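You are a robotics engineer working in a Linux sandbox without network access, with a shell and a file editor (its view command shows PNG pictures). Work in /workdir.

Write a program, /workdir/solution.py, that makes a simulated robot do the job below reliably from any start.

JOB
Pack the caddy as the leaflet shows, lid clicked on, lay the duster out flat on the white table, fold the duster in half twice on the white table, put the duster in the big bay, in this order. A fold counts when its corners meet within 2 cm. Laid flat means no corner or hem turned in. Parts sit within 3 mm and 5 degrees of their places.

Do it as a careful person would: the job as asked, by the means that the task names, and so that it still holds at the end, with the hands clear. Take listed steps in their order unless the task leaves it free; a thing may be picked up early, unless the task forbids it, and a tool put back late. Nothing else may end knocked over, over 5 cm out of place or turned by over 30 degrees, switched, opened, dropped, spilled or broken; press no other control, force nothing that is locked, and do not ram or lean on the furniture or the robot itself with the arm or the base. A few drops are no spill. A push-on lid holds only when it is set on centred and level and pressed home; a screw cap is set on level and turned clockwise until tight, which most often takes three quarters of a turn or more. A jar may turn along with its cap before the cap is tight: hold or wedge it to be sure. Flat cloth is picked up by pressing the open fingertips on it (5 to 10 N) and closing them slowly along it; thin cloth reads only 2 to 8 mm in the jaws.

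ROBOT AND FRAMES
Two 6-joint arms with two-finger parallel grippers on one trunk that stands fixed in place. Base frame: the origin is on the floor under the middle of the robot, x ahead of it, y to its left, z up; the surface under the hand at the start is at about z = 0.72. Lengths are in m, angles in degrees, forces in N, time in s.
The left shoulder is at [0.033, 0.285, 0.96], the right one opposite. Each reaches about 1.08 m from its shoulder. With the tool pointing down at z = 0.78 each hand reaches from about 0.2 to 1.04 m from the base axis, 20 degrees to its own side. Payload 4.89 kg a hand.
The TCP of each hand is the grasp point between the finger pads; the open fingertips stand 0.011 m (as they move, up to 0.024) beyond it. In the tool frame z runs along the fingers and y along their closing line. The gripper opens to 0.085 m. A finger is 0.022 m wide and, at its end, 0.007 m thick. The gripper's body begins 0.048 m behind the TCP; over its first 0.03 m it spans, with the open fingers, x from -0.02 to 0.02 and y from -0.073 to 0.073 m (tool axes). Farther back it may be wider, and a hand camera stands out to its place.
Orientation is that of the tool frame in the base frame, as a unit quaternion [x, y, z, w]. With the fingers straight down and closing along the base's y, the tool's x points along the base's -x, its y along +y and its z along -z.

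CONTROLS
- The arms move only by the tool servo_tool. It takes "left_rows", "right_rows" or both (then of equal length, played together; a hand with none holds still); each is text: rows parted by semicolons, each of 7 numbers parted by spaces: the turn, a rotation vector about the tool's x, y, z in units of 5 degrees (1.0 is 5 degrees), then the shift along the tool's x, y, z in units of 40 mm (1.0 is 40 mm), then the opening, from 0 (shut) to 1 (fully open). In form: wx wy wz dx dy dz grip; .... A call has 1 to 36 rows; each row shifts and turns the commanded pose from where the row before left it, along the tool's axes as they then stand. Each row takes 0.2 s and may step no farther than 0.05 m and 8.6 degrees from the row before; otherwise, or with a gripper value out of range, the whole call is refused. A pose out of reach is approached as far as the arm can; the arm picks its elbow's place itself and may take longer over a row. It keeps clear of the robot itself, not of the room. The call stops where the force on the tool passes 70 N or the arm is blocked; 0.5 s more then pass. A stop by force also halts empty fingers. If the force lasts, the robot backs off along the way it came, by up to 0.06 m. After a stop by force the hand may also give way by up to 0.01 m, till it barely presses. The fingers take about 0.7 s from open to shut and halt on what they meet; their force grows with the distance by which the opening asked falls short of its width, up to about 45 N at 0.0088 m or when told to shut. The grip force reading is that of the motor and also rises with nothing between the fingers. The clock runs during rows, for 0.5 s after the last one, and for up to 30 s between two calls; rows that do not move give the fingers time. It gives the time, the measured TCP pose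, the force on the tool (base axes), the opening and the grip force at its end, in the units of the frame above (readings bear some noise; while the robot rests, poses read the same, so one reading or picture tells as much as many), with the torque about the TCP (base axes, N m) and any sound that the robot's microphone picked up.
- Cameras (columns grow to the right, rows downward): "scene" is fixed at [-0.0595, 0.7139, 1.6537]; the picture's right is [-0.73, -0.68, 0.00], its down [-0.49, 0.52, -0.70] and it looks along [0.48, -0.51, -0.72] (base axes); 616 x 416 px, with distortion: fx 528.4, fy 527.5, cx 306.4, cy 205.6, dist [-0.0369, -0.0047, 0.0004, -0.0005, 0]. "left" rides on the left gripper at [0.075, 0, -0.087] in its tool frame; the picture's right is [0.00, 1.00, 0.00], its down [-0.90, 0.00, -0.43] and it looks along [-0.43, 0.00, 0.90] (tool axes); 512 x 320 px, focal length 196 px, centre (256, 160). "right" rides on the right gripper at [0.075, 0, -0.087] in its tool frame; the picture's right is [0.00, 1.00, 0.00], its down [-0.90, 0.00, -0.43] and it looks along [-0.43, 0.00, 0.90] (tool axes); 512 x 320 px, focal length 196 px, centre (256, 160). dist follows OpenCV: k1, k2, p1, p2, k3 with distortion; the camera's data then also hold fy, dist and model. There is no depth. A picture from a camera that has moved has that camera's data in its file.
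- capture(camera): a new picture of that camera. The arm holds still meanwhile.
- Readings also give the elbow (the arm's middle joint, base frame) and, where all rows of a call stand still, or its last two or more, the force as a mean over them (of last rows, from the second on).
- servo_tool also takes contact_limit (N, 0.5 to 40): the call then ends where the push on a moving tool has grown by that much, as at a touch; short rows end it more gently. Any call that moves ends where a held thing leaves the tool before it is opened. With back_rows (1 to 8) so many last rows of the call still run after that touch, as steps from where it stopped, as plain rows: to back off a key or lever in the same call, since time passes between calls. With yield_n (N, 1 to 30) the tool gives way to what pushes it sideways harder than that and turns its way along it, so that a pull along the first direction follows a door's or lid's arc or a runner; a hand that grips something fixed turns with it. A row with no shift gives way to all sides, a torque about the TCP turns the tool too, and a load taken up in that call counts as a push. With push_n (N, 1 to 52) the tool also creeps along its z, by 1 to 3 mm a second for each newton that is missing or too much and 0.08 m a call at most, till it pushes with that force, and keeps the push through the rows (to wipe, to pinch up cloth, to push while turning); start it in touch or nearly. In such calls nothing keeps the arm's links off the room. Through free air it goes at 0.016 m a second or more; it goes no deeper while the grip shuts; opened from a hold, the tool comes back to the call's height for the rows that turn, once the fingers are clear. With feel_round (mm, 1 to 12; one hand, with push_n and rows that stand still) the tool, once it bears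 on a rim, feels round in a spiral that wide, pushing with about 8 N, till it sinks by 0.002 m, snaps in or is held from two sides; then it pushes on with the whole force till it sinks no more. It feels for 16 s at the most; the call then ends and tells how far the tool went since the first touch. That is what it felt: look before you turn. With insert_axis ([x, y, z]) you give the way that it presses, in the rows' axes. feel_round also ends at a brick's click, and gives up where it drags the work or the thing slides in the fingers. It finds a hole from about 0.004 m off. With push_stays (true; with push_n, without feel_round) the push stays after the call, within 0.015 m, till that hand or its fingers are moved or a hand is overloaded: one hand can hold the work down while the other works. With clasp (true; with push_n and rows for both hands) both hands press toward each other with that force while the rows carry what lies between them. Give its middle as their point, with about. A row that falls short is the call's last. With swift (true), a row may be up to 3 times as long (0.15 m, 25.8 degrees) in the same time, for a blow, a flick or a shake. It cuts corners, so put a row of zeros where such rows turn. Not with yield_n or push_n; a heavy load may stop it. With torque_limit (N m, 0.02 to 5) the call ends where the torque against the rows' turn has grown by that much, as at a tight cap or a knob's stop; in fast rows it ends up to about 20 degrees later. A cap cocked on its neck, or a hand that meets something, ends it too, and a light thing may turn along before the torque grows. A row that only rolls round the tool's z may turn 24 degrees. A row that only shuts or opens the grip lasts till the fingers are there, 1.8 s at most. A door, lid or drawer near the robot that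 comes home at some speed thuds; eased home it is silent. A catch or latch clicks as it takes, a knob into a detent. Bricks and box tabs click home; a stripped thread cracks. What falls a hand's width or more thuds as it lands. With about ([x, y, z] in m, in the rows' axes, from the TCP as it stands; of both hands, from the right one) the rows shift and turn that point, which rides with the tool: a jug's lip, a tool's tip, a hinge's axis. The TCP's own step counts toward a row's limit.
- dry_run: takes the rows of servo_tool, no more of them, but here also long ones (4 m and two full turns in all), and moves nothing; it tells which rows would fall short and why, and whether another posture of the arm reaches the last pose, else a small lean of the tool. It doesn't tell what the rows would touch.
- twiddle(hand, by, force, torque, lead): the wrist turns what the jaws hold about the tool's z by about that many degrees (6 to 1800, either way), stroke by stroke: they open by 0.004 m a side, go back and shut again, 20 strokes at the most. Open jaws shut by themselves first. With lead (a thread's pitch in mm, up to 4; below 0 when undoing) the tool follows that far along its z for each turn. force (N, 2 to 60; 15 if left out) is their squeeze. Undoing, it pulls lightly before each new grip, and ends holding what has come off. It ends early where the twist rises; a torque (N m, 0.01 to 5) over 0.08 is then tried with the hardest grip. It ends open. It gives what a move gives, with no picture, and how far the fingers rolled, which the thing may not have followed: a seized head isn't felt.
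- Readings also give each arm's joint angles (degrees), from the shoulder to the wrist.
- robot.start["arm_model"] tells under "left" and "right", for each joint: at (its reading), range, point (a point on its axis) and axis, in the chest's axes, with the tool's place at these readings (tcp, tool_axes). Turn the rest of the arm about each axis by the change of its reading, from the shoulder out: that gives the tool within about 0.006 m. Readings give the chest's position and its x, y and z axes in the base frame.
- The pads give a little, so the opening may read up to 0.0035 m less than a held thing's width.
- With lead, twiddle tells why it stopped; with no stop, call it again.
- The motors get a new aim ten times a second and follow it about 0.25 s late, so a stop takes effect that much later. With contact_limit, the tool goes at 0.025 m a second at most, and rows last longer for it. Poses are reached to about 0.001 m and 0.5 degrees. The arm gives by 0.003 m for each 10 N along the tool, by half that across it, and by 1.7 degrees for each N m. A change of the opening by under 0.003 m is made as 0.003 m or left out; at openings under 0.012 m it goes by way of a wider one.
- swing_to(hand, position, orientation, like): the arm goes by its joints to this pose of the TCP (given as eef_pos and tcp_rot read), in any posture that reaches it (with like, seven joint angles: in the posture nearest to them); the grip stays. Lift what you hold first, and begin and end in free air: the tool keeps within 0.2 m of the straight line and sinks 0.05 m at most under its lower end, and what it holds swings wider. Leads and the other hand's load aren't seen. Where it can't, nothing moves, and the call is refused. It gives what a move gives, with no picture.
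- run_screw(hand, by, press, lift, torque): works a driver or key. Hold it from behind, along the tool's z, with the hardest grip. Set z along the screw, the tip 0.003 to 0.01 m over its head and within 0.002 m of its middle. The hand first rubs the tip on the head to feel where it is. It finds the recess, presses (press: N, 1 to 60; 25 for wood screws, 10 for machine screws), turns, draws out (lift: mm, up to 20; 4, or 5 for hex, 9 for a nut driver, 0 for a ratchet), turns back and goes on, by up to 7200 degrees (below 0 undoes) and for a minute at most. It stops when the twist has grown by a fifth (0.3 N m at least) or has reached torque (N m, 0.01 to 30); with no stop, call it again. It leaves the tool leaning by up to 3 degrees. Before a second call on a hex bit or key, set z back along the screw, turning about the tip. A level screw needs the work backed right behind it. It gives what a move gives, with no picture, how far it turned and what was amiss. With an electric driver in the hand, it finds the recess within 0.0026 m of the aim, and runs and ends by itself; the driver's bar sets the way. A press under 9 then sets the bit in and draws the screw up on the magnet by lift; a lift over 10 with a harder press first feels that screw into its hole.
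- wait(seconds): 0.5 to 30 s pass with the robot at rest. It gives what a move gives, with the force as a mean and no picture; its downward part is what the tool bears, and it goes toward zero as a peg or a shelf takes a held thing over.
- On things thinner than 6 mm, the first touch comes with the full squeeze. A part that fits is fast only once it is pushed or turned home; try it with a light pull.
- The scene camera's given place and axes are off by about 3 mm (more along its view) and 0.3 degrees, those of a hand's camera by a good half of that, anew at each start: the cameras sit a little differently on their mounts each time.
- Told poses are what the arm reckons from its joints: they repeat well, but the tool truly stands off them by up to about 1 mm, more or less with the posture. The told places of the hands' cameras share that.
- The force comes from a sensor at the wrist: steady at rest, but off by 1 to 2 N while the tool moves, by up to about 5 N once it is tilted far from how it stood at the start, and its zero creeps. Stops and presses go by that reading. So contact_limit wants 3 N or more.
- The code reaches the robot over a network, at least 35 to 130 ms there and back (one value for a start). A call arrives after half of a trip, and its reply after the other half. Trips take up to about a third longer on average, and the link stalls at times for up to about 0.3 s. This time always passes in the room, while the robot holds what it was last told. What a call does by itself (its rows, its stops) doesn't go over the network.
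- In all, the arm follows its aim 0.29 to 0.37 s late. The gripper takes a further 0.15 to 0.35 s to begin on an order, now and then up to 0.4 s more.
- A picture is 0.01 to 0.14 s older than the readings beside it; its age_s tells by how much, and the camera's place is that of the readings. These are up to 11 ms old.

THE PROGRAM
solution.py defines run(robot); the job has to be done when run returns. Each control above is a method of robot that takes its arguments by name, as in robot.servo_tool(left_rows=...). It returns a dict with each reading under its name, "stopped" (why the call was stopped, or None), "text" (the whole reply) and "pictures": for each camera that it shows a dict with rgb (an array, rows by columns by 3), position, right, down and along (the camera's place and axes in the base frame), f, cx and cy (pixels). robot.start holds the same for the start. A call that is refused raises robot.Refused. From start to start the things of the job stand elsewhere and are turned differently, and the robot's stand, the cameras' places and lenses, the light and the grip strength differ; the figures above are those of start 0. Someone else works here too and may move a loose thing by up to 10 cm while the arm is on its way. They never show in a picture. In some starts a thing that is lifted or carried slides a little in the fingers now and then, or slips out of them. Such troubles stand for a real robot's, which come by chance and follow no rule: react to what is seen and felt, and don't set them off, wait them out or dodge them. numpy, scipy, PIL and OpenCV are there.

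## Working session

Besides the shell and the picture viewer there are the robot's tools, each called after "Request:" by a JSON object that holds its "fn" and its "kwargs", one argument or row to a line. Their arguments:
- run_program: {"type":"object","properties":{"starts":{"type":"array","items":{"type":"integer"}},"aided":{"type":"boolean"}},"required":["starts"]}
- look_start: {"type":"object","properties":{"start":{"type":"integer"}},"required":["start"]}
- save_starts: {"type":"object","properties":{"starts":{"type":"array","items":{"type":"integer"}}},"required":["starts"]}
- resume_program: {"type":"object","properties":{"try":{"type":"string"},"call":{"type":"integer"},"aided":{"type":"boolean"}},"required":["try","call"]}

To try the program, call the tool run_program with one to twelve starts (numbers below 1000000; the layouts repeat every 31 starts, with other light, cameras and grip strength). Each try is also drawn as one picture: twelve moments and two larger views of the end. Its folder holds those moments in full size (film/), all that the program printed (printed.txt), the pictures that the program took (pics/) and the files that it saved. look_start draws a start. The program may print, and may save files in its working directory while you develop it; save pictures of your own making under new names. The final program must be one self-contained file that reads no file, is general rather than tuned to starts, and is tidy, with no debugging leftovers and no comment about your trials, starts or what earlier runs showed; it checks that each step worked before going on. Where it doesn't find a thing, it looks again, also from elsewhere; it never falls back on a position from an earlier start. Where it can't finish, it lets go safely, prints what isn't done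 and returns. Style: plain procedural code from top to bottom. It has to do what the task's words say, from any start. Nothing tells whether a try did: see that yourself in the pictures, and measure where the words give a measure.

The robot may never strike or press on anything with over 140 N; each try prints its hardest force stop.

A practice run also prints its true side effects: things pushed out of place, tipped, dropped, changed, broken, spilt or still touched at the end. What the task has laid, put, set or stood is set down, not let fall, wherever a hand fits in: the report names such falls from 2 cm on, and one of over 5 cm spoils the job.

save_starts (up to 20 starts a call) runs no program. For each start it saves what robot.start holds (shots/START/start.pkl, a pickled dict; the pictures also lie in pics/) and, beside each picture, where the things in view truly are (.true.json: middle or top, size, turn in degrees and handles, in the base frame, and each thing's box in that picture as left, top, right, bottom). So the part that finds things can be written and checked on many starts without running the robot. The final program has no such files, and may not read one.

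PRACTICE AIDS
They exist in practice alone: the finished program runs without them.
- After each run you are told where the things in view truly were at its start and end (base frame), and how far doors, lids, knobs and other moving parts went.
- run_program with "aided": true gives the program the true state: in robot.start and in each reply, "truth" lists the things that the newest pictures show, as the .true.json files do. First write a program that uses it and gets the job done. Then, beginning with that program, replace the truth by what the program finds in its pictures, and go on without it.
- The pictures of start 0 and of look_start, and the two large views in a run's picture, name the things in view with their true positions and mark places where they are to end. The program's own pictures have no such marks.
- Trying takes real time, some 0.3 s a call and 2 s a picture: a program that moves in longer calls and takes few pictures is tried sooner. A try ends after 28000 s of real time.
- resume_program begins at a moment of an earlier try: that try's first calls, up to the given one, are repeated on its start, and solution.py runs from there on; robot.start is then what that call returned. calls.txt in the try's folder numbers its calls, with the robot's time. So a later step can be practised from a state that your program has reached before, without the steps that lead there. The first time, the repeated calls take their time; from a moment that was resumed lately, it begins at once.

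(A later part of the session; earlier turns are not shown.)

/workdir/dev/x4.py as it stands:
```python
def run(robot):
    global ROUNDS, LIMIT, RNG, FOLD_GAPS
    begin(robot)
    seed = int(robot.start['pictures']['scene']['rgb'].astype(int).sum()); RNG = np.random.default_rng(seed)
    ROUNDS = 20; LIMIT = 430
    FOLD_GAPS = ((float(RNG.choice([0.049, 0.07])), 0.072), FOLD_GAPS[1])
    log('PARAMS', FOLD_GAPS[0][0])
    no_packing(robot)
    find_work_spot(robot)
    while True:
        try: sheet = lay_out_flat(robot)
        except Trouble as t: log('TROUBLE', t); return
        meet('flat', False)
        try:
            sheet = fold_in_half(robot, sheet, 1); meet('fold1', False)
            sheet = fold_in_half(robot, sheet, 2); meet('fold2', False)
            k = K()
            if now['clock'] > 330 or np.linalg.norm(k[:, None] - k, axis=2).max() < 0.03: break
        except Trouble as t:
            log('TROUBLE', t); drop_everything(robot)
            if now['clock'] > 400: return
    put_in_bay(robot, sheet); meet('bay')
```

```bash
cd /workdir; wc -l src/*.py dev/lab.py dev/x4.py; cat src/f_duster.py
```

```text
   261 src/a_motion.py
   109 src/b_pictures.py
   380 src/c_things.py
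   518 src/d_packing.py
    93 src/e_duster_look.py
   663 src/f_duster.py
    58 dev/lab.py
    22 dev/x4.py
  2104 total


# ---------------------------------------------------------------- pinching cloth
# A grip tells where the inner finger pins the cloth ("at"), which way the outer one stands ("out"), how far
# from it ("gap") and how much lower ("step"). The outer finger then ploughs the edge up against the inner one.

BITE = 0.045
INSET = 0.022
LAYER = 0.0009
PLEAT_TURNS = [(1.0, 0.8, 0.55, 0.32, 0.2), (1.0, 0.68, 0.43, 0.2)]


def edge_grip(edge, out, layers, overhang=0.012, bite=BITE):
    """A grip on an edge. With an overhang below zero both fingers stand on the cloth and take its top layer only."""
    gap = min(0.08, bite + max(overhang, 0.006))
    return {"at": edge + out * (overhang - gap), "out": out, "gap": gap, "step": LAYER * layers * (overhang > 0)}


def pleat_grip(middle, out, gap):
    """A grip with both fingers on the cloth, wide enough to raise a pleat of all its layers with the ridge at a place."""
    return {"at": middle - out * gap / 2, "out": out, "gap": gap, "step": PLEAT_STEP, "pleat": True}


def jaws_over(p, grip, gap, z=TABLE_Z + 0.008):
    """A hand turned as at p and open by gap over a grip."""
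    tilt = np.clip(math.degrees(grip["step"] / (gap + 0.007)), -6, 8)
    return tips_pose(grip["at"] + grip["out"] * gap / 2, z, p[3], p[4:] - grip["out"] * tilt, gap)


def sweep(hand, p, grip, first, last, stride, tilt=0.0):
    """The rows that change the opening while the inner finger stands still. The jaws lag the arm by a row."""
    gaps = np.linspace(first, last, round(abs(last - first) / stride) + 1)
    off = where(hand) - jaws_over(p, grip, first) - np.append(np.zeros(4), grip["out"] * tilt)
    return [(jaws_over(p, grip, lagging) + off, gap) for lagging, gap in zip(gaps, [*gaps[1:], last])]


def outer_share(hand, grip):
    """How much of a hand's push on the cloth its outer finger bears."""
    push, torque = np.array([force(hand), now[hand + "_torque"]]) - now["unloaded", hand]
    torque -= np.cross(tips(hand) - where(hand)[:3], push)
    share = 0.5 - torque[:2] @ leftward(grip["out"]) / max(push[2], 4.0) / (width(hand) + 0.007)
    log("SHARE", hand, width(hand), grip["step"], share, push)  # dev
    return share


def press_evenly(robot, hand, p, grip):
    """Set the open fingertips down and tilt the hand till both bear. Gives the grip with the step that was felt."""
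    gap, start = grip["gap"], jaws_over(p, grip, grip["gap"])
    go(robot, {hand: [raised(start, 0.03), start]}, opening=gap, speed=0.15, rest=1)
    now["unloaded", hand] = np.array([force(hand), now[hand + "_torque"]])
    path = [(start, gap)] * 6
    for _ in range(7):
        play(robot, {hand: path}, push_n=grip.get("push", PINCH_PUSH), push_stays=True)
        lacking = (PLEAT_SHARE if "pleat" in grip else SHARE) - outer_share(hand, grip)
        if abs(lacking) < 0.13:
            break
        tilted = dict(grip, step=grip["step"] + float(np.clip(lacking * 0.0016, -0.001, 0.001)))
        path = [(where(hand) + jaws_over(p, tilted, gap) - jaws_over(p, grip, gap), gap)] * 3
        grip = grip if "pleat" in grip else tilted
    return grip


def in_turns(robot, poses, grips, marks):
    """Take the jaws of the hands that press on the cloth through these shares of their gaps, by turns, so that it is not skewed.

    In a pleat the moving finger must bear the more, or it slides over the cloth and the ridge comes to lie off its place."""
    for turn_ in range(max(map(len, marks)) - 1):
        for (hand, grip), shares in zip(grips.items(), marks):
            if turn_ + 1 < len(shares):
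                first, last = grip["gap"] * np.array(shares[turn_:turn_ + 2])
                tilt = np.clip((PLEAT_LATER - outer_share(hand, grip)) * first * PLEAT_GAIN, -0.3, 0.5) if turn_ else 0.0
                play(robot, {hand: sweep(hand, poses[hand], grip, first, last, 0.004, tilt)}, push_n=grip.get("push", PINCH_PUSH), push_stays=True)


def pinch(robot, poses, grips):
    """Shut the jaws of the hands that press on the cloth; on a pleat the last of the way with the push taken off."""
    in_turns(robot, poses, grips, PLEAT_TURNS if len(grips) == 2 else [(1.0, 0.0)])
    move(robot, {hand: tips_pose(tips(hand), max(TABLE_Z + 0.008, tips(hand)[2] + 0.003), p[3], p[4:], 0.0)
                 for hand, p in poses.items() if hand in grips}, rest=1)
    set_jaws(robot, grips, 0.0)
    for hand, grip in grips.items(): log("PINCH", hand, grip["gap"], grip["step"], poses[hand][4:], width(hand)); snap(robot, hand)  # dev
    if min(width(hand) for hand in grips) < 0.0008:
        raise Trouble("the pinch did not take")


def undo_pleat(robot, lay):
    """Press a pleat that both hands have just raised on the table again, and open the jaws along the cloth."""
    for hand, grip in lay["grips"].items():
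        play(robot, {hand: [(where(hand), 0.0)] * 6}, push_n=grip["push"], push_stays=True)
    in_turns(robot, lay["poses"], lay["grips"], [(0.0, 0.25, 0.6, 0.85, 1.04), (0.0, 0.42, 0.75, 1.04)])
    go(robot, {hand: leaned_to_reach(hand, raised(where(hand), 0.06)) for hand in HANDS}, 0.03)


def stroke_flat(robot, hand, p, stroke, floor=TABLE_Z):
    """Set one fingertip down to pin the cloth, and open the jaws so that the other strokes it outward."""
    start = jaws_over(p, stroke, 0.013, floor + 0.009)
    go(robot, {hand: [leaned_to_reach(hand, at_height(start, where(hand)[2])), raised(start, 0.025), start]}, opening=0.013, speed=0.15, rest=1)
    play(robot, {hand: [(start, 0.013)] * 5}, push_n=STROKE_PUSH, push_stays=True)
    play(robot, {hand: sweep(hand, p, stroke, 0.013, stroke["gap"], 0.005)}, push_n=STROKE_PUSH)
    go(robot, {hand: leaned_to_reach(hand, raised(where(hand), 0.05))}, 0.03)
    snap(robot, hand)  # dev


def stroke_over(place, out, gap=0.084):
    """A stroke whose moving finger sets out just behind a place."""
    return {"at": place - out * STROKE_BACK, "out": out, "gap": gap, "step": STROKE_STEP}


def uncurl(robot, hand, p, grip):
    """Raise a low pleat behind a tip that curls up, and draw it out again: that bends the crease back."""
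    grip = press_evenly(robot, hand, p, grip)
    in_turns(robot, {hand: p}, {hand: grip}, [(1.0, 0.5, 1.15)])
    go(robot, {hand: leaned_to_reach(hand, raised(where(hand), 0.05))}, 0.03)
    snap(robot, hand)  # dev


def with_either_hand(robot, work, grip):
    """Do work at a grip with the hand that can best do it, the other out of its way. Tells whether one could."""
    options = []
    for hand in HANDS:
        for yaw in wrap(heading(grip["out"]) - 90, 180) + np.array([-180, 0, 180]):
            p = level_pose(hand, grip["at"], TABLE_Z + 0.008, yaw, 0.0, (0.0, 0.0), grip["out"] * 0.05)
            if p is not None and hands_clear({hand: jaws_over(p, grip, grip["gap"])}, grip["gap"]):
                options.append((abs(yaw) / 180 + length(p[4:]) / 20 + length(p[:3] - where(hand)[:3]), hand, p))
    for _, hand, p in sorted(options, key=lambda option: option[0]):
        stations = approach({hand: p})
        if arms_can(robot, stations + [{hand: p}]):
            go(robot, routes_of(stations), 0.02)
            work(robot, hand, p, grip)
            return True
    return False


# ---------------------------------------------------------------- laying cloth
# A lay takes one grip a hand and carries the cloth along a route till the grips' middle is at a goal.
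# Each station of the route gives the share of the way and of the spin, a distance back from there and a height.
# The cloth trails under the outer fingers, so that the pinched edge falls forward when it is let go.

def hanging_route(hang, run):
    top = hang + 0.025
    return [(0.0, 0.0, 0.8 * top), (0.34, 0.34 * run, top), (0.67, 0.67 * run, top), (1.0, run, top), (1.0, 0.65 * run, 0.75 * top)]


def combing_route(hang, goal, low):
    """Down beside the table's near edge and up over it, which combs out whatever is turned under."""
    run = goal[0] - now["edge"] + 0.045
    return hanging_route(hang, run)[:4] + [(1.0, run, low), (1.0, run - 0.09, low), (1.0, 0.05, 0.035)]


def stroke_way(lay, hand):
    out = spun(lay["grips"][hand]["out"], lay["spin"])
    return out * math.copysign(1.0, out @ lay["way"])


def lay_poses(lay, share=1.0, back=0.0, height=0.008):
    """The hands' poses at a station; near the floor their fingertips are level, and a pose out of reach is None."""
    middle, poses = lay["middle"] + (lay["goal"] - lay["middle"]) * share - lay["way"] * back, {}
    for hand, offset in lay["offsets"].items():
        offset = spun(offset, lay["spin"] * share)
        spot, lean = (middle + offset, lay["floor"] + height, lay["poses"][hand][3] + lay["spin"] * share), -unit(offset) * lay["apart"]
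        if height < 0.02:
            poses[hand] = level_pose(hand, *spot, 0.0, lean, stroke_way(lay, hand) * 0.025)
        else:
            p = tips_pose(*spot, leaned_to_reach(hand, tips_pose(*spot, lean, 0.0))[4:], 0.0)
            poses[hand] = p if reachable(hand, p) else None
    return poses


def stations_of(lay):
    """The poses at all the stations of a lay, or None if any is out of reach."""
    stations = [lay_poses(lay, *station) for station in lay["route"] + [(1.0, 0.014, 0.016), (1.0, 0.0, 0.008)]]
    return stations if all(p is not None for station in stations for p in station.values()) else None


def span_of(lay):
    return 2 * max(map(length, lay["offsets"].values()))


def with_span(lay, span):
    return dict(lay, offsets={hand: unit(offset) * span / 2 for hand, offset in lay["offsets"].items()})


def slackened(lay, by):
    """The lay with the hands a little nearer to each other, if they can reach that."""
    slack = with_span(lay, max(0.0, span_of(lay) - by))
    return slack if stations_of(slack) else lay


def on_clear_table(places):
    return grid_sample(*now["clear"], places).min() > 0.5


def hands_clear(poses, gap, beside=()):
    """Whether hands at these poses are clear of the things on the table and of each other."""
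    balls = [gripper_balls(p, gap) for p in poses.values()]
    if len(balls) == 2:
        (left, left_radii), (right, right_radii) = balls
        if (np.linalg.norm(left[:, None] - right, axis=2) - left_radii[:, None] - right_radii).min() < 0.012:
            return False
    return all(clearance(*hand, beside) > 0.006 for hand in balls)


def plan_lay(grips, spin, way, goal, route, **details):
    """Plan a lay that turns the cloth by spin and ends going along way. Gives None where the arms cannot do it."""
    middle = np.mean([grip["at"] for grip in grips.values()], axis=0)
    offsets = {hand: grip["at"] - middle for hand, grip in grips.items()}
    lay = {"grips": grips, "middle": middle, "offsets": offsets, "spin": wrap(spin), "way": way, "goal": goal, "route": route,
           "floor": TABLE_Z, "into": (), "apart": 0.0, "stroke": 0.084, "poses": {}, "cost": 0.0, **details}
    if len(grips) == 2:
        line = wrap(heading(offsets["left"]) - 90)
        if abs(line) > 110 or abs(line + lay["spin"]) > 110:
            return None
        lay["apart"], lay["cost"] = float(np.interp(span_of(lay), [0.07, 0.14, 0.22], [17, 8, 0])), abs(line) / 90
    for hand, grip in grips.items():
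        options = []
        for yaw in wrap(heading(grip["out"]) - 90, 180) + np.array([-180, 0, 180]):
            start = level_pose(hand, grip["at"], TABLE_Z + 0.008, yaw, 0.0, -unit(offsets[hand]) * lay["apart"], grip["out"] * grip["gap"] * 0.6)
            end = None if start is None else lay_poses(dict(lay, poses={hand: start}, offsets={hand: offsets[hand]}))[hand]
            if end is not None and toward(yaw) @ offsets[hand] <= max(0.0, span_of(lay) - 0.1):
                options.append((max(abs(yaw), abs(end[3])) / 180 + (length(start[4:]) + length(end[4:])) / 25, start))
        if not options or not on_clear_table([grip["at"], grip["at"] + grip["out"] * (grip["gap"] + 0.006)]):
            return None
        cost, lay["poses"][hand] = min(options, key=lambda option: option[0])
        lay["cost"] += cost
    stations = stations_of(lay)
    opened = {hand: jaws_over(p, grips[hand], grips[hand]["gap"]) for hand, p in lay["poses"].items()}
    if stations and hands_clear(opened, BITE + 0.02) and all(hands_clear(station, 0.03, lay["into"]) for station in stations):
        return lay
    return None


def routes_of(stations):
    return {hand: [station[hand] for station in stations] for hand in stations[0]}


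def approach(poses):
    """The stations that bring the hands over these poses; an idle hand goes to rest."""
    return [{hand: leaned_to_reach(hand, at_height(where(hand), max(0.92, where(hand)[2]))) for hand in HANDS},
            {hand: leaned_to_reach(hand, at_height(poses[hand], 0.92)) if hand in poses else rest_pose(hand) for hand in HANDS},
            {hand: raised(poses[hand], 0.05) if hand in poses else rest_pose(hand) for hand in HANDS}]


def arms_can(robot, stations):
    """Ask the robot whether its arms get through these stations."""
    rows = {}
    for hand in HANDS:
        route = [station.get(hand, rest_pose(hand)) for station in stations]
        route = [where(hand)] + [p for a, b in zip(route, route[1:]) for p in (a, (a + b) / 2)] + route[-1:]
        rows[hand + "_rows"] = ";".join(row_text(a, b, 0.04) for a, b in zip(route, route[1:]))
    try:
        return "fall short" not in robot.dry_run(**rows)["text"]
    except robot.Refused:
        return False


def take_hold(robot, lays):
    """Pinch the cloth for the cheapest of these lays that the arms can do, and give that lay."""
    lays = sorted((lay for lay in lays if lay), key=lambda lay: lay["cost"])
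    lay = next((lay for lay in lays[:14] if arms_can(robot, approach(lay["poses"]) + [lay["poses"]] + stations_of(lay))), None)
    if lay is None:
        raise Trouble("the duster is out of reach")
    log_lay(lay)  # dev
    now["opening"].update({hand: grip["gap"] for hand, grip in lay["grips"].items()})
    go(robot, routes_of(approach(lay["poses"])), 0.02)
    together = all("pleat" in grip for grip in lay["grips"].values())
    for hands in [list(lay["grips"])] if together else [[hand] for hand in lay["grips"]]:
        pinch(robot, lay["poses"], {hand: press_evenly(robot, hand, lay["poses"][hand], lay["grips"][hand]) for hand in hands})
    return lay


def carry_through(robot, stations, speed=0.15, within=0.04):
    go(robot, routes_of(stations), within, speed=speed, rest=2)
    if min(width(hand) for hand in stations[0]) < 0.0005:
        raise Trouble("the duster slipped")


def let_go(robot, lay):
    """Open the jaws forward, lift them off, and stroke each pinched edge flat."""
    ends = {hand: where(hand) for hand in lay["grips"]}
    places = {hand: {"at": tips(hand)[:2], "out": stroke_way(lay, hand), "step": 0.0} for hand in ends}
    for hand in ends: snap(robot, hand)  # dev
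< truncated lines 292-411 >
...um(any(length(point - held) < 0.085 for held in now["held"]) for point in (end, corner["point"]))
            cost = corner_doubt(corner) + (DUSTER_SIDE - worth) / 0.05 + (0.0, 0.5, 2.5)[again]
            if length(end - corner["point"]) < 0.17 or cost > 11:
                continue
            grips = [outline_grip(outline, point, out, top_only) for point in (corner["point"] + along * INSET, end - along * INSET)]
            for left, right in (grips, grips[::-1]):
                ahead = -leftward(unit(left["at"] - right["at"]))
                way = np.array([-math.copysign(1.0, ahead @ out), 0.0])
                goal = now["spot"] + way * (DUSTER_SIDE / 2 - BITE)
                routes = [(combing_route(0.3, goal, 0.11), -COMB_WORTH * (signed_area(outline) / DUSTER_SIDE ** 2))] if way[0] > 0 else []
                for route, dearer in routes + [(hanging_route(0.3, 0.44 - shorter), shorter / 0.1) for shorter in (0.0, 0.04, 0.08, 0.12, 0.16)]:
                    lay = plan_lay({"left": left, "right": right}, -heading(ahead), way, goal, route, whole=whole)
                    if lay:
                        lays.append(dict(lay, cost=lay["cost"] / 3 + cost + dearer))
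                        lays[-1]["note"] = (corner_doubt(corner), worth, top_only, dearer)  # dev
                        if dearer >= 0:
                            break
    return lays


def dragging_lays(outline, top_only):
    """One-handed lays that draw the duster out by a corner, so that the corner opposite trails free."""
    lays, way = [], np.array([0.0, -1.0])
    for corner in outline_corners(outline):
        grip = outline_grip(outline, corner["point"], corner["out"], top_only)
        for twist in (0, 45, -45, 135, -135, 180):
            lay = plan_lay({"right": grip}, heading(way) - heading(-corner["out"]) + twist, way, now["spot"] + way * 0.22, hanging_route(0.42, 0.44))
            if lay:
                jutting = length(corner["point"] - outline.mean(0))
                lays.append(dict(lay, cost=lay["cost"] / 2 + corner_doubt(corner) - jutting / 0.05 + abs(twist) / 90))
                lays[-1]["note"] = (corner_doubt(corner), twist, top_only)  # dev
    return lays


def drawn_taut(robot, lay):
    """Part the hands till the hem between them is straight. Gives the lay with the span that leaves it just slack."""
    widest = DUSTER_SIDE - 2 * INSET if lay["whole"] else 0.36
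    apart = lay_poses(with_span(lay, widest), *lay["route"][3])
    if widest - span_of(lay) < 0.004 or any(p is None for p in apart.values()):
        return lay
    taut = move(robot, apart, speed=0.014, contact_limit=3)
    span = length((tips("left") - tips("right"))[:2]) - 0.008 * bool(taut)
    log("SPAN", span_of(lay), span, taut)  # dev
    wider = dict(with_span(lay, span), goal=lay["goal"] - [0.0, max(0.0, span - 0.3) / 2])
    return wider if stations_of(wider) else lay


def hang_and_lay(robot, lay):
    lay = slackened(lay, 0.003)
    carry_through(robot, stations_of(lay)[:4], 0.18)
    now["duster"] = now["spot"]
    if len(lay["grips"]) == 2:
        lay = drawn_taut(robot, lay)
    carry_through(robot, stations_of(lay)[3:4])
    carry_through(robot, stations_of(lay)[4:], 0.13, 0.008)
    now["held"], now["last way"] = [tips(hand)[:2] for hand in lay["grips"]], lay["way"]
    let_go(robot, lay)


def is_flat(sheet, leeway=1.0):
    return (np.abs(sheet["sides"] - DUSTER_SIDE).max() < 0.012 * leeway and sheet["corner gaps"].max() < 0.01 * leeway
            and sheet["hem gaps"].max() < 0.007 * leeway and 1 - sheet["area"] / DUSTER_SIDE ** 2 < 0.05 * leeway)


def turned_in(sheet):
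    """The places where the outline falls short of the whole square: each with the way out and by how much."""
    corners, outline, places = sheet["corners"], sheet["outline"], []
    for i, (a, b) in enumerate(zip(corners, np.roll(corners, -1, axis=0))):
        out, short = -leftward(unit(b - a)), DUSTER_SIDE - sheet["sides"][[i - 1, i - 3]]
        for share in (0.08, 0.28, 0.5, 0.72, 0.92):
            point = a + share * (b - a)
            near = outline[np.abs((outline - point) @ leftward(out)) < 0.01]
            gap = -((near - point) @ out).max(initial=-0.1)
            places.append((point - out * gap, out, gap + short @ [1 - share, share]))
        if sheet["corner gaps"][i] > 0.009:
            places.append((a - unit(a - sheet["middle"]) * sheet["corner gaps"][i], unit(a - sheet["middle"]), sheet["corner gaps"][i]))
    return [place for place in places if 0.008 < place[2] < 0.07]


def smooth_out(robot, sheet):
    """Stroke outward where a hem or corner seems turned in, till the sheet is flat or that helps no more. Gives the sheet."""
    tried, idle = [], 0
    while not is_flat(sheet, 1.6) and idle < 1 + (sheet["area"] > 0.93 * DUSTER_SIDE ** 2) and len(tried) < 6:
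        options = []
        for edge, out, depth in turned_in(sheet):
            if all(length(edge - other) > 0.06 or out @ way < 0.9 for other, way in tried):
                held = any((edge - place) @ out < 0.08 and out @ now["last way"] > 0.5 for place in now["held"])
                options.append((depth * (1 + held), edge, out, depth))
        if not options:
            break
        _, edge, out, depth = max(options, key=lambda option: option[0])
        tried.append((edge, out))
        log("IRON", edge, out, depth)  # dev
        before = sheet["area"]
        if with_either_hand(robot, stroke_flat, stroke_over(edge - out * (min(depth, 0.05) - 0.004), out)):
            sheet = fit_sheet(look_at_duster(robot))
            log_sheet(sheet)  # dev
        idle = 0 if sheet["area"] > before + 0.0004 else idle + 1
    return sheet


def lay_out_flat(robot):
    """Lay the duster again and again till it is flat; the longer it gets no better, the more freely the grips are chosen."""
    chance, best, stalled, dragged, now["held"] = np.random.default_rng(0), 0.0, 0, False, []
    for count in range(ROUNDS):
        if now['clock'] > LIMIT: break  # dev
        try:
            sheet = fit_sheet(look_at_duster(robot))
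            log_sheet(sheet)  # dev
            if sheet["area"] > 0.84 * DUSTER_SIDE ** 2:
                sheet = smooth_out(robot, sheet)
            if is_flat(sheet, 1.6):
                sheet = square_up(robot, settle_tips(robot))
                if is_flat(sheet):
                    return sheet
            stalled = 0 if sheet["area"] > best + 0.004 else stalled + 1
            best = max(best - 0.002, sheet["area"])
            heaped = sheet["area"] < 0.075
            top_only, dearer = stalled % 2 == 1 and heaped, 8 - min(stalled, 2) if heaped and not dragged else 20
            lays = opening_lays(sheet["outline"], top_only)
            lays += [dict(lay, cost=lay["cost"] + dearer) for lay in dragging_lays(sheet["outline"], top_only)]
            lay = take_hold(robot, [dict(lay, cost=lay["cost"] + chance.uniform(0, min(stalled, 4 if heaped else 1.5))) for lay in lays])
            dragged = len(lay["grips"]) == 1
            hang_and_lay(robot, lay)
        except Trouble as trouble:
            log("TROUBLE", trouble)  # dev
            drop_everything(robot)
    raise Trouble("the duster would not lie flat")


# ---------------------------------------------------------------- folding

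def measure_sheet(robot):
    """The sheet as seen from two opposite sides. That cancels the error in how the camera sits, and tells how high its tips stand."""
    (first, first_eye), (second, second_eye) = [(fit_sheet(look_at_duster(robot, yaw, 17.0)), now["view"]["position"]) for yaw in (-90.0, 90.0)]
    order = min((np.roll(np.arange(4), k) for k in range(4)), key=lambda order: length(first["corners"] - second["corners"][order]))
    base = (second_eye - first_eye)[:2] / (first_eye[2] - TABLE_Z)
    heights = (first["tips"] - second["tips"][order]) @ base / (base @ base)
    sheet = dict(first, corners=(first["corners"] + second["corners"][order]) / 2, sides=(first["sides"] + second["sides"][order]) / 2,
                 tips=(first["tips"] + second["tips"][order]) / 2, heights=heights - heights.min(), middle=(first["middle"] + second["middle"]) / 2)
    log_measure(sheet, heights)  # dev
    return sheet


def settle_tips(robot):
    """Uncurl the tips that stand up or fall short. Gives the sheet."""
    sheet = measure_sheet(robot)
    for _ in range(2):
        curled = np.flatnonzero((sheet["heights"] > 0.008) | (sheet["corner gaps"] > 0.009))
        if not len(curled):
            break
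        for i in curled:
            out = unit(sheet["corners"][i] - sheet["middle"])
            tip = sheet["tips"][i] + out * 0.25 * sheet["heights"][i]
            tip, out, inside = uncurl_variant(sheet, i, tip, out)  # dev
            with_either_hand(robot, uncurl, pleat_grip(tip - out * (inside + 0.025), out, 0.05))
            log_uncurl(tip)  # dev
        sheet = measure_sheet(robot)
    return sheet


def square_up(robot, sheet):
    """Draw a skewed sheet out along its shorter diagonal, with a fingertip on either end. Gives the sheet."""
    for _ in range(2):
        diagonals = sheet["corners"][:2] - sheet["corners"][2:]
        shorter = int(np.argmin(np.linalg.norm(diagonals, axis=1)))
        lacking, way = (length(diagonals[1 - shorter]) - length(diagonals[shorter])) / 2, unit(diagonals[shorter])
        if lacking < SKEW_OK / 2:
            break
        ends, way = sheet["corners"][[shorter, shorter + 2]] + np.outer([-0.04, 0.04], way), way * (lacking * 1.2 + 0.002)
        if way[1] < 0:
            ends, way = ends[::-1], -way
        poses = {hand: level_pose(hand, end, TABLE_Z + 0.008, heading(end - now["shoulder"][hand][:2]), 0.0, (0.0, 0.0), -way) for hand, end in zip(HANDS, ends)}
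        if any(p is None for p in poses.values()) or not arms_can(robot, approach(poses) + [poses]):
            break
        log("SQUARE", lacking * 2)  # dev
        go(robot, routes_of(approach(poses)), 0.02, opening=0.0)
        go(robot, poses, speed=0.1, rest=1)
        play(robot, {"left": [(poses["left"], 0.0)] * 5}, push_n=8, push_stays=True)
        play(robot, {"right": [(poses["right"], 0.0)] * 5}, push_n=8, push_stays=True)
        play(robot, {"right": [(shifted(where("right"), -way * share), 0.0) for share in np.linspace(0.15, 1.0, 6)]}, push_n=8)
        go(robot, {hand: leaned_to_reach(hand, raised(where(hand), 0.05)) for hand in HANDS}, 0.03)
        sheet = measure_sheet(robot)
    return sheet


def folding_lays(sheet, layers, gap):
    """Lays that lift the sheet by both ends of its middle line, so that the halves hang together, and draw them down on the table."""
    corners, lays, hang = sheet["corners"], [], (DUSTER_SIDE - gap) / 2 + 0.008
    middles = (corners + np.roll(corners, -1, axis=0)) / 2
    for i in np.flatnonzero(sheet["sides"] > sheet["sides"].max() - 0.05):
        line, hem = unit(middles[i] - middles[i - 2]), unit(corners[i - 3] - corners[i] + corners[i - 2] - corners[i - 1])
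        places = {"left": middles[i] - line * FOLD_INSET, "right": middles[i - 2] + line * FOLD_INSET}
        ahead = hem * math.copysign(1.0, -leftward(line) @ hem)
        grips = {hand: dict(pleat_grip(places[hand], ahead, gap), push=FOLD_PUSH) for hand in sorted(HANDS, key=lambda hand: -places[hand] @ now["spine"])}
        curled = sheet["heights"][(corners - sheet["middle"]) @ ahead < 0].max() * (layers == 1)
        for shift in (0.08, 0.04, 0.0):
            centre = now["spot"] + [-shift, shift * (layers - 1)]
            goals = [centre + way * (DUSTER_SIDE / 4 - gap / 2) for way in (toward(0), toward(180))]
            for way, goal, route, dearer in ((toward(0), goals[0], combing_route(hang, goals[0], 0.05), 0.0), (toward(180), goals[1], hanging_route(hang, 0.24), 5.0)):
                lay = plan_lay(grips, -heading(ahead), way, goal, route, centre=centre)
                if lay:
                    lays.append(dict(lay, cost=lay["cost"] + curled / 0.01 - shift / 0.08 + dearer))
                    lays[-1]["note"] = (shift, dearer, curled)  # dev
    return lays


def fold_in_half(robot, sheet, layers):
    """Fold the sheet and give it as it then lies."""
    for gap in FOLD_GAPS[layers - 1]:
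        lay = take_hold(robot, folding_lays(sheet, layers, gap))
        log_halves("pinch", lay, layers)  # dev
        if all(0.0013 * layers < width(hand) < 0.0065 for hand in HANDS) or gap == FOLD_GAPS[layers - 1][-1]:
            break
        undo_pleat(robot, lay)
        log_halves("undone", lay, layers)  # dev
        sheet = measure_sheet(robot)
    lay = slackened(lay, 0.002)
    carry_through(robot, stations_of(lay)[:4])
    log_halves("hang", lay, layers)  # dev
    carry_through(robot, stations_of(lay)[4:], 0.1, 0.008)
    log_halves("land", lay, layers)  # dev
    tip_over(robot, lay)
    log_halves("end", lay, layers)  # dev
    now["spine"], now["duster"] = lay["way"], lay["centre"]
    return measure_sheet(robot)


# ---------------------------------------------------------------- into the bay

def left_behind(robot, hand, grip):
    """How much of the table under a pinch still shows cloth once the pinch has been peeled back."""
    view = snap(robot, hand)
    along, aside = np.meshgrid(np.linspace(-0.008, 0.008, 9), np.linspace(-0.012, 0.012, 9))
    patch = grip["at"] + along[..., None] * grip["out"] + aside[..., None] * leftward(grip["out"])
    share = float(np.mean(sample(yellowness(view["colour"]), project(view, with_height(patch, CLOTH_Z))) > 0.4))
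    log("BEHIND", hand, share, K()[:, 2])  # dev
    return share


def put_in_bay(robot, sheet):
    """Take the folded duster by a pleat next to its last fold, draw it down into the bay and spread the pleat out again."""
    caddy, corners = now["places"]["caddy"], sheet["corners"]
    middles = (corners + np.roll(corners, -1, axis=0)) / 2
    i = np.argmax(middles @ now["spine"])
    out = -leftward(unit(corners[i - 3] - corners[i]))
    grip = dict(edge_grip(middles[i], out, 4, BAY_OVERHANG, BAY_BITE), push=BAY_PUSH)
    hang, lays = (grip["at"] - middles[i - 2]) @ out, []
    route = [(0.1, 0.0, 0.045), (1.0, 0.22, 0.055), (1.0, 0.1, 0.055), (1.0, 0.045, 0.03)]
    for way in (toward(caddy[2] + 90),):
        goal = in_base(caddy, BAY_MIDDLE) + way * ((grip["at"] - sheet["middle"]) @ out + 0.005)
        lays.append(plan_lay({PACKER: grip}, heading(way) - heading(out), way, goal, route, floor=FLOOR_Z, into=["caddy"]))
    lay = take_hold(robot, lays)
    log_halves("pinch", lay, 2)  # dev
    carry_through(robot, stations_of(lay)[:1], 0.1)
    snap(robot, PACKER)  # dev
    carry_through(robot, stations_of(lay)[1:3], 0.12)
    snap(robot, PACKER); log_halves("hang", lay, 2)  # dev
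    carry_through(robot, stations_of(lay)[3:], 0.1, 0.008)
    snap(robot, PACKER); log_halves("land", lay, 2)  # dev
    let_go(robot, dict(lay, stroke=0.078))
    log_halves("end", lay, 2)  # dev
    look_over(robot, in_base(caddy, BAY_MIDDLE), 0.42)
```

```bash
cd /workdir; cat dev/lab.py; echo ------; cat dev/x4.py; echo -----; cat dev/build.py; cat dev/ed.py
```

```text
import os
LIMIT = 1e9; SKEW_OK = 0.009; BRUSH = 0.57; CURL_SIDE = 1; FOLD_GAP = 0.049; PLEAT_STEP = 0.00015; PLEAT_SHARE = 0.55; PLEAT_LATER = 0.7; PLEAT_GAIN = 20; FOLD_GAPS = (0.06, 0.07); FOLD_INSET = 0.022; TWO_HANDS = 1; ACROSS = 0.0; FOLD_PUSH = 12; FOLD_RUN = 0.22; BAY_OVERHANG = 0.01; BAY_SHARE = 0.5; BAY_PUSH = 12; ROUNDS = 11; STROKE_PUSH = 8; STROKE_BACK = 0.034; STROKE_STEP = -0.002; FOLD_SHORT = (-0.013, -0.005); BAY_BITE = 0.06; FOLD_OUT = 0.0; SECOND_INSET = 0.06; SAME_EDGE = 1; PREPRESS = 1; BAY_INSET = 0; PINCH_PUSH = 12; SHARE = 0.35
def K():
    return np.array(TRUTH['duster']['own_corners'])
def meet(tag, say=True):
    k = K()
    text = '%s %s z%s %s %s' % (tag, sorted(round(length(k[i] - k[j]) * 1000) for i in range(4) for j in range(i)), np.round(k[:, 2] * 1000 - 720).astype(int).tolist(), TRUTH['duster']['lies_open'], TRUTH['duster']['top_z'])
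    log('MEET', text)
    if say: print(text)
def lab_begin(robot, caddy, holder, spot):
    begin(robot)
    now['opening'] = {h: FULL_OPEN for h in HANDS}
    for h in HANDS: now['yaw'][h] = where(h)[3]
    now['spot'] = now['duster'] = np.array(spot); now['heap'] = None; now['held'] = []; now['open sides'] = []
    now['packed'] = list(PARTS); note_caddy(np.array(caddy)); now['feet'] = {n: PARTS[n]['rest'] for n in PARTS}; now['places']['holder'] = np.array(holder)
    grid = make_grid(np.array(caddy[:2]) + [-0.195, -0.86], np.array(caddy[:2]) + [0.41, -0.2], 0.005); now['clear'] = (grid, np.ones(grid['shape'], bool))
def pop():
    lines = open('/workdir/dev/queue.txt').read().strip().split('\n')
    open('/workdir/dev/queue.txt', 'w').write('\n'.join(lines[1:]) + '\n')
    print(lines[0]); log('PARAMS', lines[0])
    V = eval('dict(%s)' % lines[0]); globals().update({k: v for k, v in V.items() if k.isupper()})
    return V
def log_fold(lay, layers):
    k = K(); out = []
    for t, o in list(zip(lay['targets'], lay['targets'][::-1]))[:3 - layers]:
        q = k[np.argsort(np.linalg.norm(k[:, :2] - t, axis=1))[:2 * layers]]; q = q[np.argsort(q[:, 2])]
        side = unit(t - o); d = q[layers:] - q[:layers].mean(0)
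        out += [[round(1000 * x) for x in (e[:2] @ lay['way'], e[:2] @ side, e[2])] for e in d]
    log('FOLDERR', layers, out)
def log_sheet(sheet):
    log("SHEET", sheet["area"] / DUSTER_SIDE ** 2, sheet["sides"], sheet["corner gaps"], sheet["hem gaps"], true_skew(sheet), np.round(K()[:, 2] * 1000 - 720))
def no_packing(robot):
    find_parts(robot, ("holder", "cork", "tin", "lid"), find_caddy(robot))
    for n in ('brush', 'stick'): now['places'].pop(n)
def log_measure(sheet, heights):
    k = K(); k = k[[np.argmin(np.linalg.norm(k[:, :2] - c, axis=1)) for c in sheet['corners']]]
    log("SHEET2", sheet["area"] / DUSTER_SIDE ** 2, sheet["sides"], sheet["corner gaps"], 'h', np.round(heights * 1000), 'true', np.round(k[:, 2] * 1000 - 720), np.round((k[:, :2] - sheet['corners']) * 1000))
def log_halves(tag, lay, layers):
    k = K(); hand = next(iter(lay['grips'])); c = np.mean([tips(h) for h in lay['grips']], 0)
    out = spun(lay['grips'][hand]['out'], where(hand)[3] - lay['poses'][hand][3])
    if tag in ("land", "end"): out = lay["way"]
    if tag == 'pinch': now['k order'] = np.lexsort(((k[:, :2] - c[:2]) @ out, (k[:, :2] - c[:2]) @ leftward(out) * (layers == 1) > 0))
    q = k[now['k order']]
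    text = '%s %s' % (tag, ' '.join('(%d %d %d)' % (round((x - c)[:2] @ out * 1000), round((x - c)[:2] @ leftward(out) * 1000), round(x[2] * 1000 - 720)) for x in q))
    log('HALVES', text)
    if now.get('say'): print('  ', text, [width(h) for h in lay['grips']])
COMB_WORTH = 3.0; FOLD_GAPS = ((0.07, 0.072), (0.07, 0.082, 0.066))
RNG = np.random.default_rng(1)
def uncurl_variant(sheet, i, tip, out):
    kind = int(RNG.integers(3)); inside = (0.012, 0.021, 0.016)[kind]
    if kind == 2:
        c = sheet['corners']; hems = sorted([unit(c[i] - c[i - 1]), unit(c[i] - c[i - 3])], key=lambda h: -abs(h[0]))
        out, tip = hems[0], tip - hems[1] * 0.016
    now['uncurl'] = (kind, K(), sheet['middle'])
    return tip, out, inside
def log_uncurl(tip):
    kind, k0, mid = now['uncurl']; i = int(np.argmin(np.linalg.norm(k0[:, :2] - tip, axis=1))); k = K(); o = unit(k0[i, :2] - mid)
    log('UNCURL', kind, i, 'z', round(k0[i, 2] * 1000 - 720), round(k[i, 2] * 1000 - 720), 'out', round((k - k0)[i, :2] @ o * 1000), 'aside', round((k - k0)[i, :2] @ leftward(o) * 1000), 'aim', round((tip - k0[i, :2]) @ o * 1000), 'top', TRUTH['duster']['top_z'])
------
def run(robot):
    global ROUNDS, LIMIT, RNG, FOLD_GAPS
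    begin(robot)
    seed = int(robot.start['pictures']['scene']['rgb'].astype(int).sum()); RNG = np.random.default_rng(seed)
    ROUNDS = 20; LIMIT = 430
    FOLD_GAPS = ((float(RNG.choice([0.049, 0.07])), 0.072), FOLD_GAPS[1])
    log('PARAMS', FOLD_GAPS[0][0])
    no_packing(robot)
    find_work_spot(robot)
    while True:
        try: sheet = lay_out_flat(robot)
        except Trouble as t: log('TROUBLE', t); return
        meet('flat', False)
        try:
            sheet = fold_in_half(robot, sheet, 1); meet('fold1', False)
            sheet = fold_in_half(robot, sheet, 2); meet('fold2', False)
            k = K()
            if now['clock'] > 330 or np.linalg.norm(k[:, None] - k, axis=2).max() < 0.03: break
        except Trouble as t:
            log('TROUBLE', t); drop_everything(robot)
            if now['clock'] > 400: return
    put_in_bay(robot, sheet); meet('bay')
-----
import sys,glob
parts=[a for a in sys.argv[1:] if a!='final']
src=sorted(glob.glob('/workdir/src/*.py'))
s=''.join(open(f).read() for f in src)
if 'final' in sys.argv:
    s=''.join(l for l in s.splitlines(True) if not l.rstrip().endswith('# dev'))
else:
    s+=''.join('\n\n'+open(f).read() for f in parts)+open('/workdir/dev/wrap.py').read()
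open('/workdir/solution.py','w').write(s)
compile(s,'solution.py','exec')
def sub(f,a,b):
    s=open(f).read(); assert s.count(a)==1,(f,a,s.count(a)); open(f,'w').write(s.replace(a,b))
def cut(f,a,b,new=''):
    s=open(f).read(); i=s.index(a); j=s.index(b,i) if b else len(s); open(f,'w').write(s[:i]+new+s[j:])
A='src/a_motion.py'; B='src/b_pictures.py'; C='src/c_things.py'; D='src/d_packing.py'; E='src/e_duster_look.py'; F='src/f_duster.py'
```

```bash
cd /workdir; sed -n 285,415p src/f_duster.py
```

```text
    for hand, place in places.items():
        if 0 < span_of(lay) < 0.25:
            go(robot, {other: leaned_to_reach(other, shifted(raised(p, 0.06), unit((p - ends[hand])[:2]) * 0.1)) for other, p in ends.items()}, 0.03)
        stroke_flat(robot, hand, ends[hand], stroke_over(place["at"], place["out"], lay["stroke"]), lay["floor"])


def tip_over(robot, lay):
    """Open the jaws forward and lay the pleat that stands in them down with the rear fingers."""
    ends = {hand: where(hand) for hand in lay["grips"]}
    places = {hand: {"at": tips(hand)[:2], "out": stroke_way(lay, hand), "step": 0.0} for hand in ends}
    for hand in ends: snap(robot, hand)  # dev
    play(robot, {hand: sweep(hand, p, places[hand], 0.0, 0.04, 0.008) for hand, p in ends.items()})
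    arc = [(0.0, 0.014), (0.011, 0.013), (0.02, 0.006), (0.024, -0.003)]
    go(robot, {hand: [raised(shifted(where(hand), places[hand]["out"] * ahead), up) for ahead, up in arc] for hand in ends}, 0.02, speed=0.04, rest=1)
    go(robot, {hand: leaned_to_reach(hand, raised(where(hand), 0.06)) for hand in ends}, 0.03)
    for hand in ends: snap(robot, hand)  # dev


def drop_everything(robot):
    """Put down whatever cloth is held, and lift the hands."""
    holding = [hand for hand in HANDS if 0.0005 < width(hand) and now["opening"][hand] < 0.001]
    if any(tips(hand)[2] > TABLE_Z + 0.04 for hand in holding):
        way = now["spot"] + [0.12, 0.0] - np.mean([tips(hand)[:2] for hand in holding], axis=0)
        routes = {hand: [where(hand), leaned_to_reach(hand, shifted(where(hand), way))] if hand in holding else
                  [leaned_to_reach(hand, at_height(where(hand), max(0.92, where(hand)[2]))), rest_pose(hand)] for hand in HANDS}
        move(robot, routes, speed=0.15)
        move(robot, {hand: where(hand) + [-0.22, 0, min(0.0, TABLE_Z + 0.018 - tips(hand)[2]), 0, 0, 0] for hand in holding}, speed=0.15)
        now["duster"] = now["spot"]
    set_jaws(robot, HANDS, 0.06, 2)
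    move(robot, {hand: leaned_to_reach(hand, at_height(where(hand), max(0.86, where(hand)[2]))) for hand in HANDS})


# ---------------------------------------------------------------- laying the duster out

def overhead(robot, spot, height=0.5, yaw=0.0, slant=0.0):
    routes = {"left": rest_pose("left"), "right": viewpoint("right", spot, height, yaw, slant)}
    go(robot, {hand: [leaned_to_reach(hand, at_height(where(hand), max(where(hand)[2], 0.92))), p] for hand, p in routes.items()},
       0.03, opening=FULL_OPEN, rest=2)
    return snap(robot, "right")


def find_work_spot(robot):
    """Note where the white table is clear, and the middle of a clear stretch that is as near to both arms as can be."""
    caddy = now["places"]["caddy"][:2]
    grid = make_grid(caddy + [-0.45, -1.0], caddy + [0.55, -0.13], 0.005)
    clear = np.zeros(grid["shape"], bool)
    for ahead in (-0.08, 0.16):
        colour, seen = from_above(overhead(robot, caddy + [ahead, -0.46]), grid, TABLE_Z)
        white = (np.abs(depth_and_hue(colour)[0]) < 0.13) & (colour.mean(-1) > 0.45)
        clear |= seen & (white | ndimage.binary_dilation(yellowness(colour) > 0.5, iterations=3))
    clear = ndimage.binary_fill_holes(clear) & ~ndimage.binary_opening(~clear, iterations=2)
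    now["heap"], now["clear"] = None, (grid, clear)
    for room in ((84, 88), (80, 80), (72, 72)):
        spots = grid_places(grid)[ndimage.minimum_filter(clear, room, mode="constant")]
        if len(spots):
            now["spot"] = now["duster"] = spots[np.argmin(np.linalg.norm(spots - [0.47, 0.1], axis=1))]
            line = now["spot"] - np.outer(np.arange(0.0, 0.5, 0.002), [1.0, 0.0])
            now["edge"] = np.median([line[np.argmax(grid_sample(grid, clear, line + [0.0, aside]) < 0.5), 0] for aside in (-0.15, 0.0, 0.15)])
            log("SPOT", now["edge"] - TRUTH.get("white table", {"top": [0, 0]})["top"][0] + 0.304, now["spot"], now["spot"] - TRUTH.get("white table", {"top": [0, 0]})["top"][:2], room)  # dev
            return
    raise Trouble("there is no room on the table for the duster")


def shows_whole(view, outline):
    rim = with_height(outline + 0.008 * np.array([unit(point) for point in outline - outline.mean(0)]), CLOTH_Z)
    return sample(view["free"], project(view, rim)).min() > 0.99


def look_at_duster(robot, yaw=0.0, slant=0.0):
    """The duster's outline, seen whole from above if that can be had."""
    outline = None
    for height in (0.49, 0.52, 0.6):
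        view = now["view"] = overhead(robot, now["duster"], height, yaw, slant)
        outline = duster_outline([view], now["duster"], 0.45)
        if outline is not None:
            now["duster"] = (outline.min(0) + outline.max(0)) / 2
            if shows_whole(view, outline):
                break
    if outline is None:
        raise Trouble("the duster is not to be seen")
    return outline


def corner_doubt(corner):
    """Near 0 for a clean corner of the duster; larger where it looks more like the end of a fold."""
    return abs(corner["angle"] - 90) / 20 + corner["blunt"] / 0.004 + corner["crooked"] / 0.002


def outline_grip(outline, near, out, top_only):
    """A grip where a line through `near` along `out` leaves the outline."""
    aside, ahead = np.abs((outline - near) @ leftward(out)), (outline - near) @ out
    edge, farthest = [ahead[(aside < half) & (np.abs(ahead) < 0.07)].max(initial=-0.02) for half in (0.0015, 0.012)]
    return edge_grip(near + out * edge, out, 1, -0.012 if top_only else farthest - edge + 0.01)


def hem_ends(outline, corner, way):
    """From a corner, the point of the outline that is farthest along one of its hems, and how good a line the two make."""
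    walk = outline[(corner["index"] + way * np.arange(min(480, len(outline) * 2 // 3))) % len(outline)]
    along = fit_line(walk[4:max(60, int(1000 * corner["hems"][way < 0]))])[1]
    forward, inward = (walk - corner["point"]) @ along, (walk - corner["point"]) @ leftward(along) * way
    worth = np.where(np.hypot(forward, inward) < DUSTER_SIDE + 0.012, forward - np.abs(inward), -1.0)
    worth += 0.5 * np.minimum.accumulate(np.minimum(0.0, inward + 0.01 + 0.08 * forward))
    best = int(np.argmax(worth))
    return walk[best], float(worth[best])


def opening_lays(outline, top_only):
    """Two-handed lays by a corner and a point as far as can be along one of its hems."""
    lays, corners = [], outline_corners(outline)
    for corner in corners:
        for side in (1, -1):
            end, worth = hem_ends(outline, corner, side)
            along, whole = unit(end - corner["point"]), worth > 0.28
            out = -side * leftward(along)
            if not whole and any(other["angle"] < 110 and length(other["point"] - end) < 0.03 for other in corners):
                end = end - along * 0.03
            again = sum(any(length(point - held) < 0.085 for held in now["held"]) for point in (end, corner["point"]))
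            cost = corner_doubt(corner) + (DUSTER_SIDE - worth) / 0.05 + (0.0, 0.5, 2.5)[again]
            if length(end - corner["point"]) < 0.17 or cost > 11:
                continue
            grips = [outline_grip(outline, point, out, top_only) for point in (corner["point"] + along * INSET, end - along * INSET)]
            for left, right in (grips, grips[::-1]):
                ahead = -leftward(unit(left["at"] - right["at"]))
                way = np.array([-math.copysign(1.0, ahead @ out), 0.0])
                goal = now["spot"] + way * (DUSTER_SIDE / 2 - BITE)
                routes = [(combing_route(0.3, goal, 0.11), -COMB_WORTH * (signed_area(outline) / DUSTER_SIDE ** 2))] if way[0] > 0 else []
                for route, dearer in routes + [(hanging_route(0.3, 0.44 - shorter), shorter / 0.1) for shorter in (0.0, 0.04, 0.08, 0.12, 0.16)]:
                    lay = plan_lay({"left": left, "right": right}, -heading(ahead), way, goal, route, whole=whole)
                    if lay:
                        lays.append(dict(lay, cost=lay["cost"] / 3 + cost + dearer))
                        lays[-1]["note"] = (corner_doubt(corner), worth, top_only, dearer)  # dev
```

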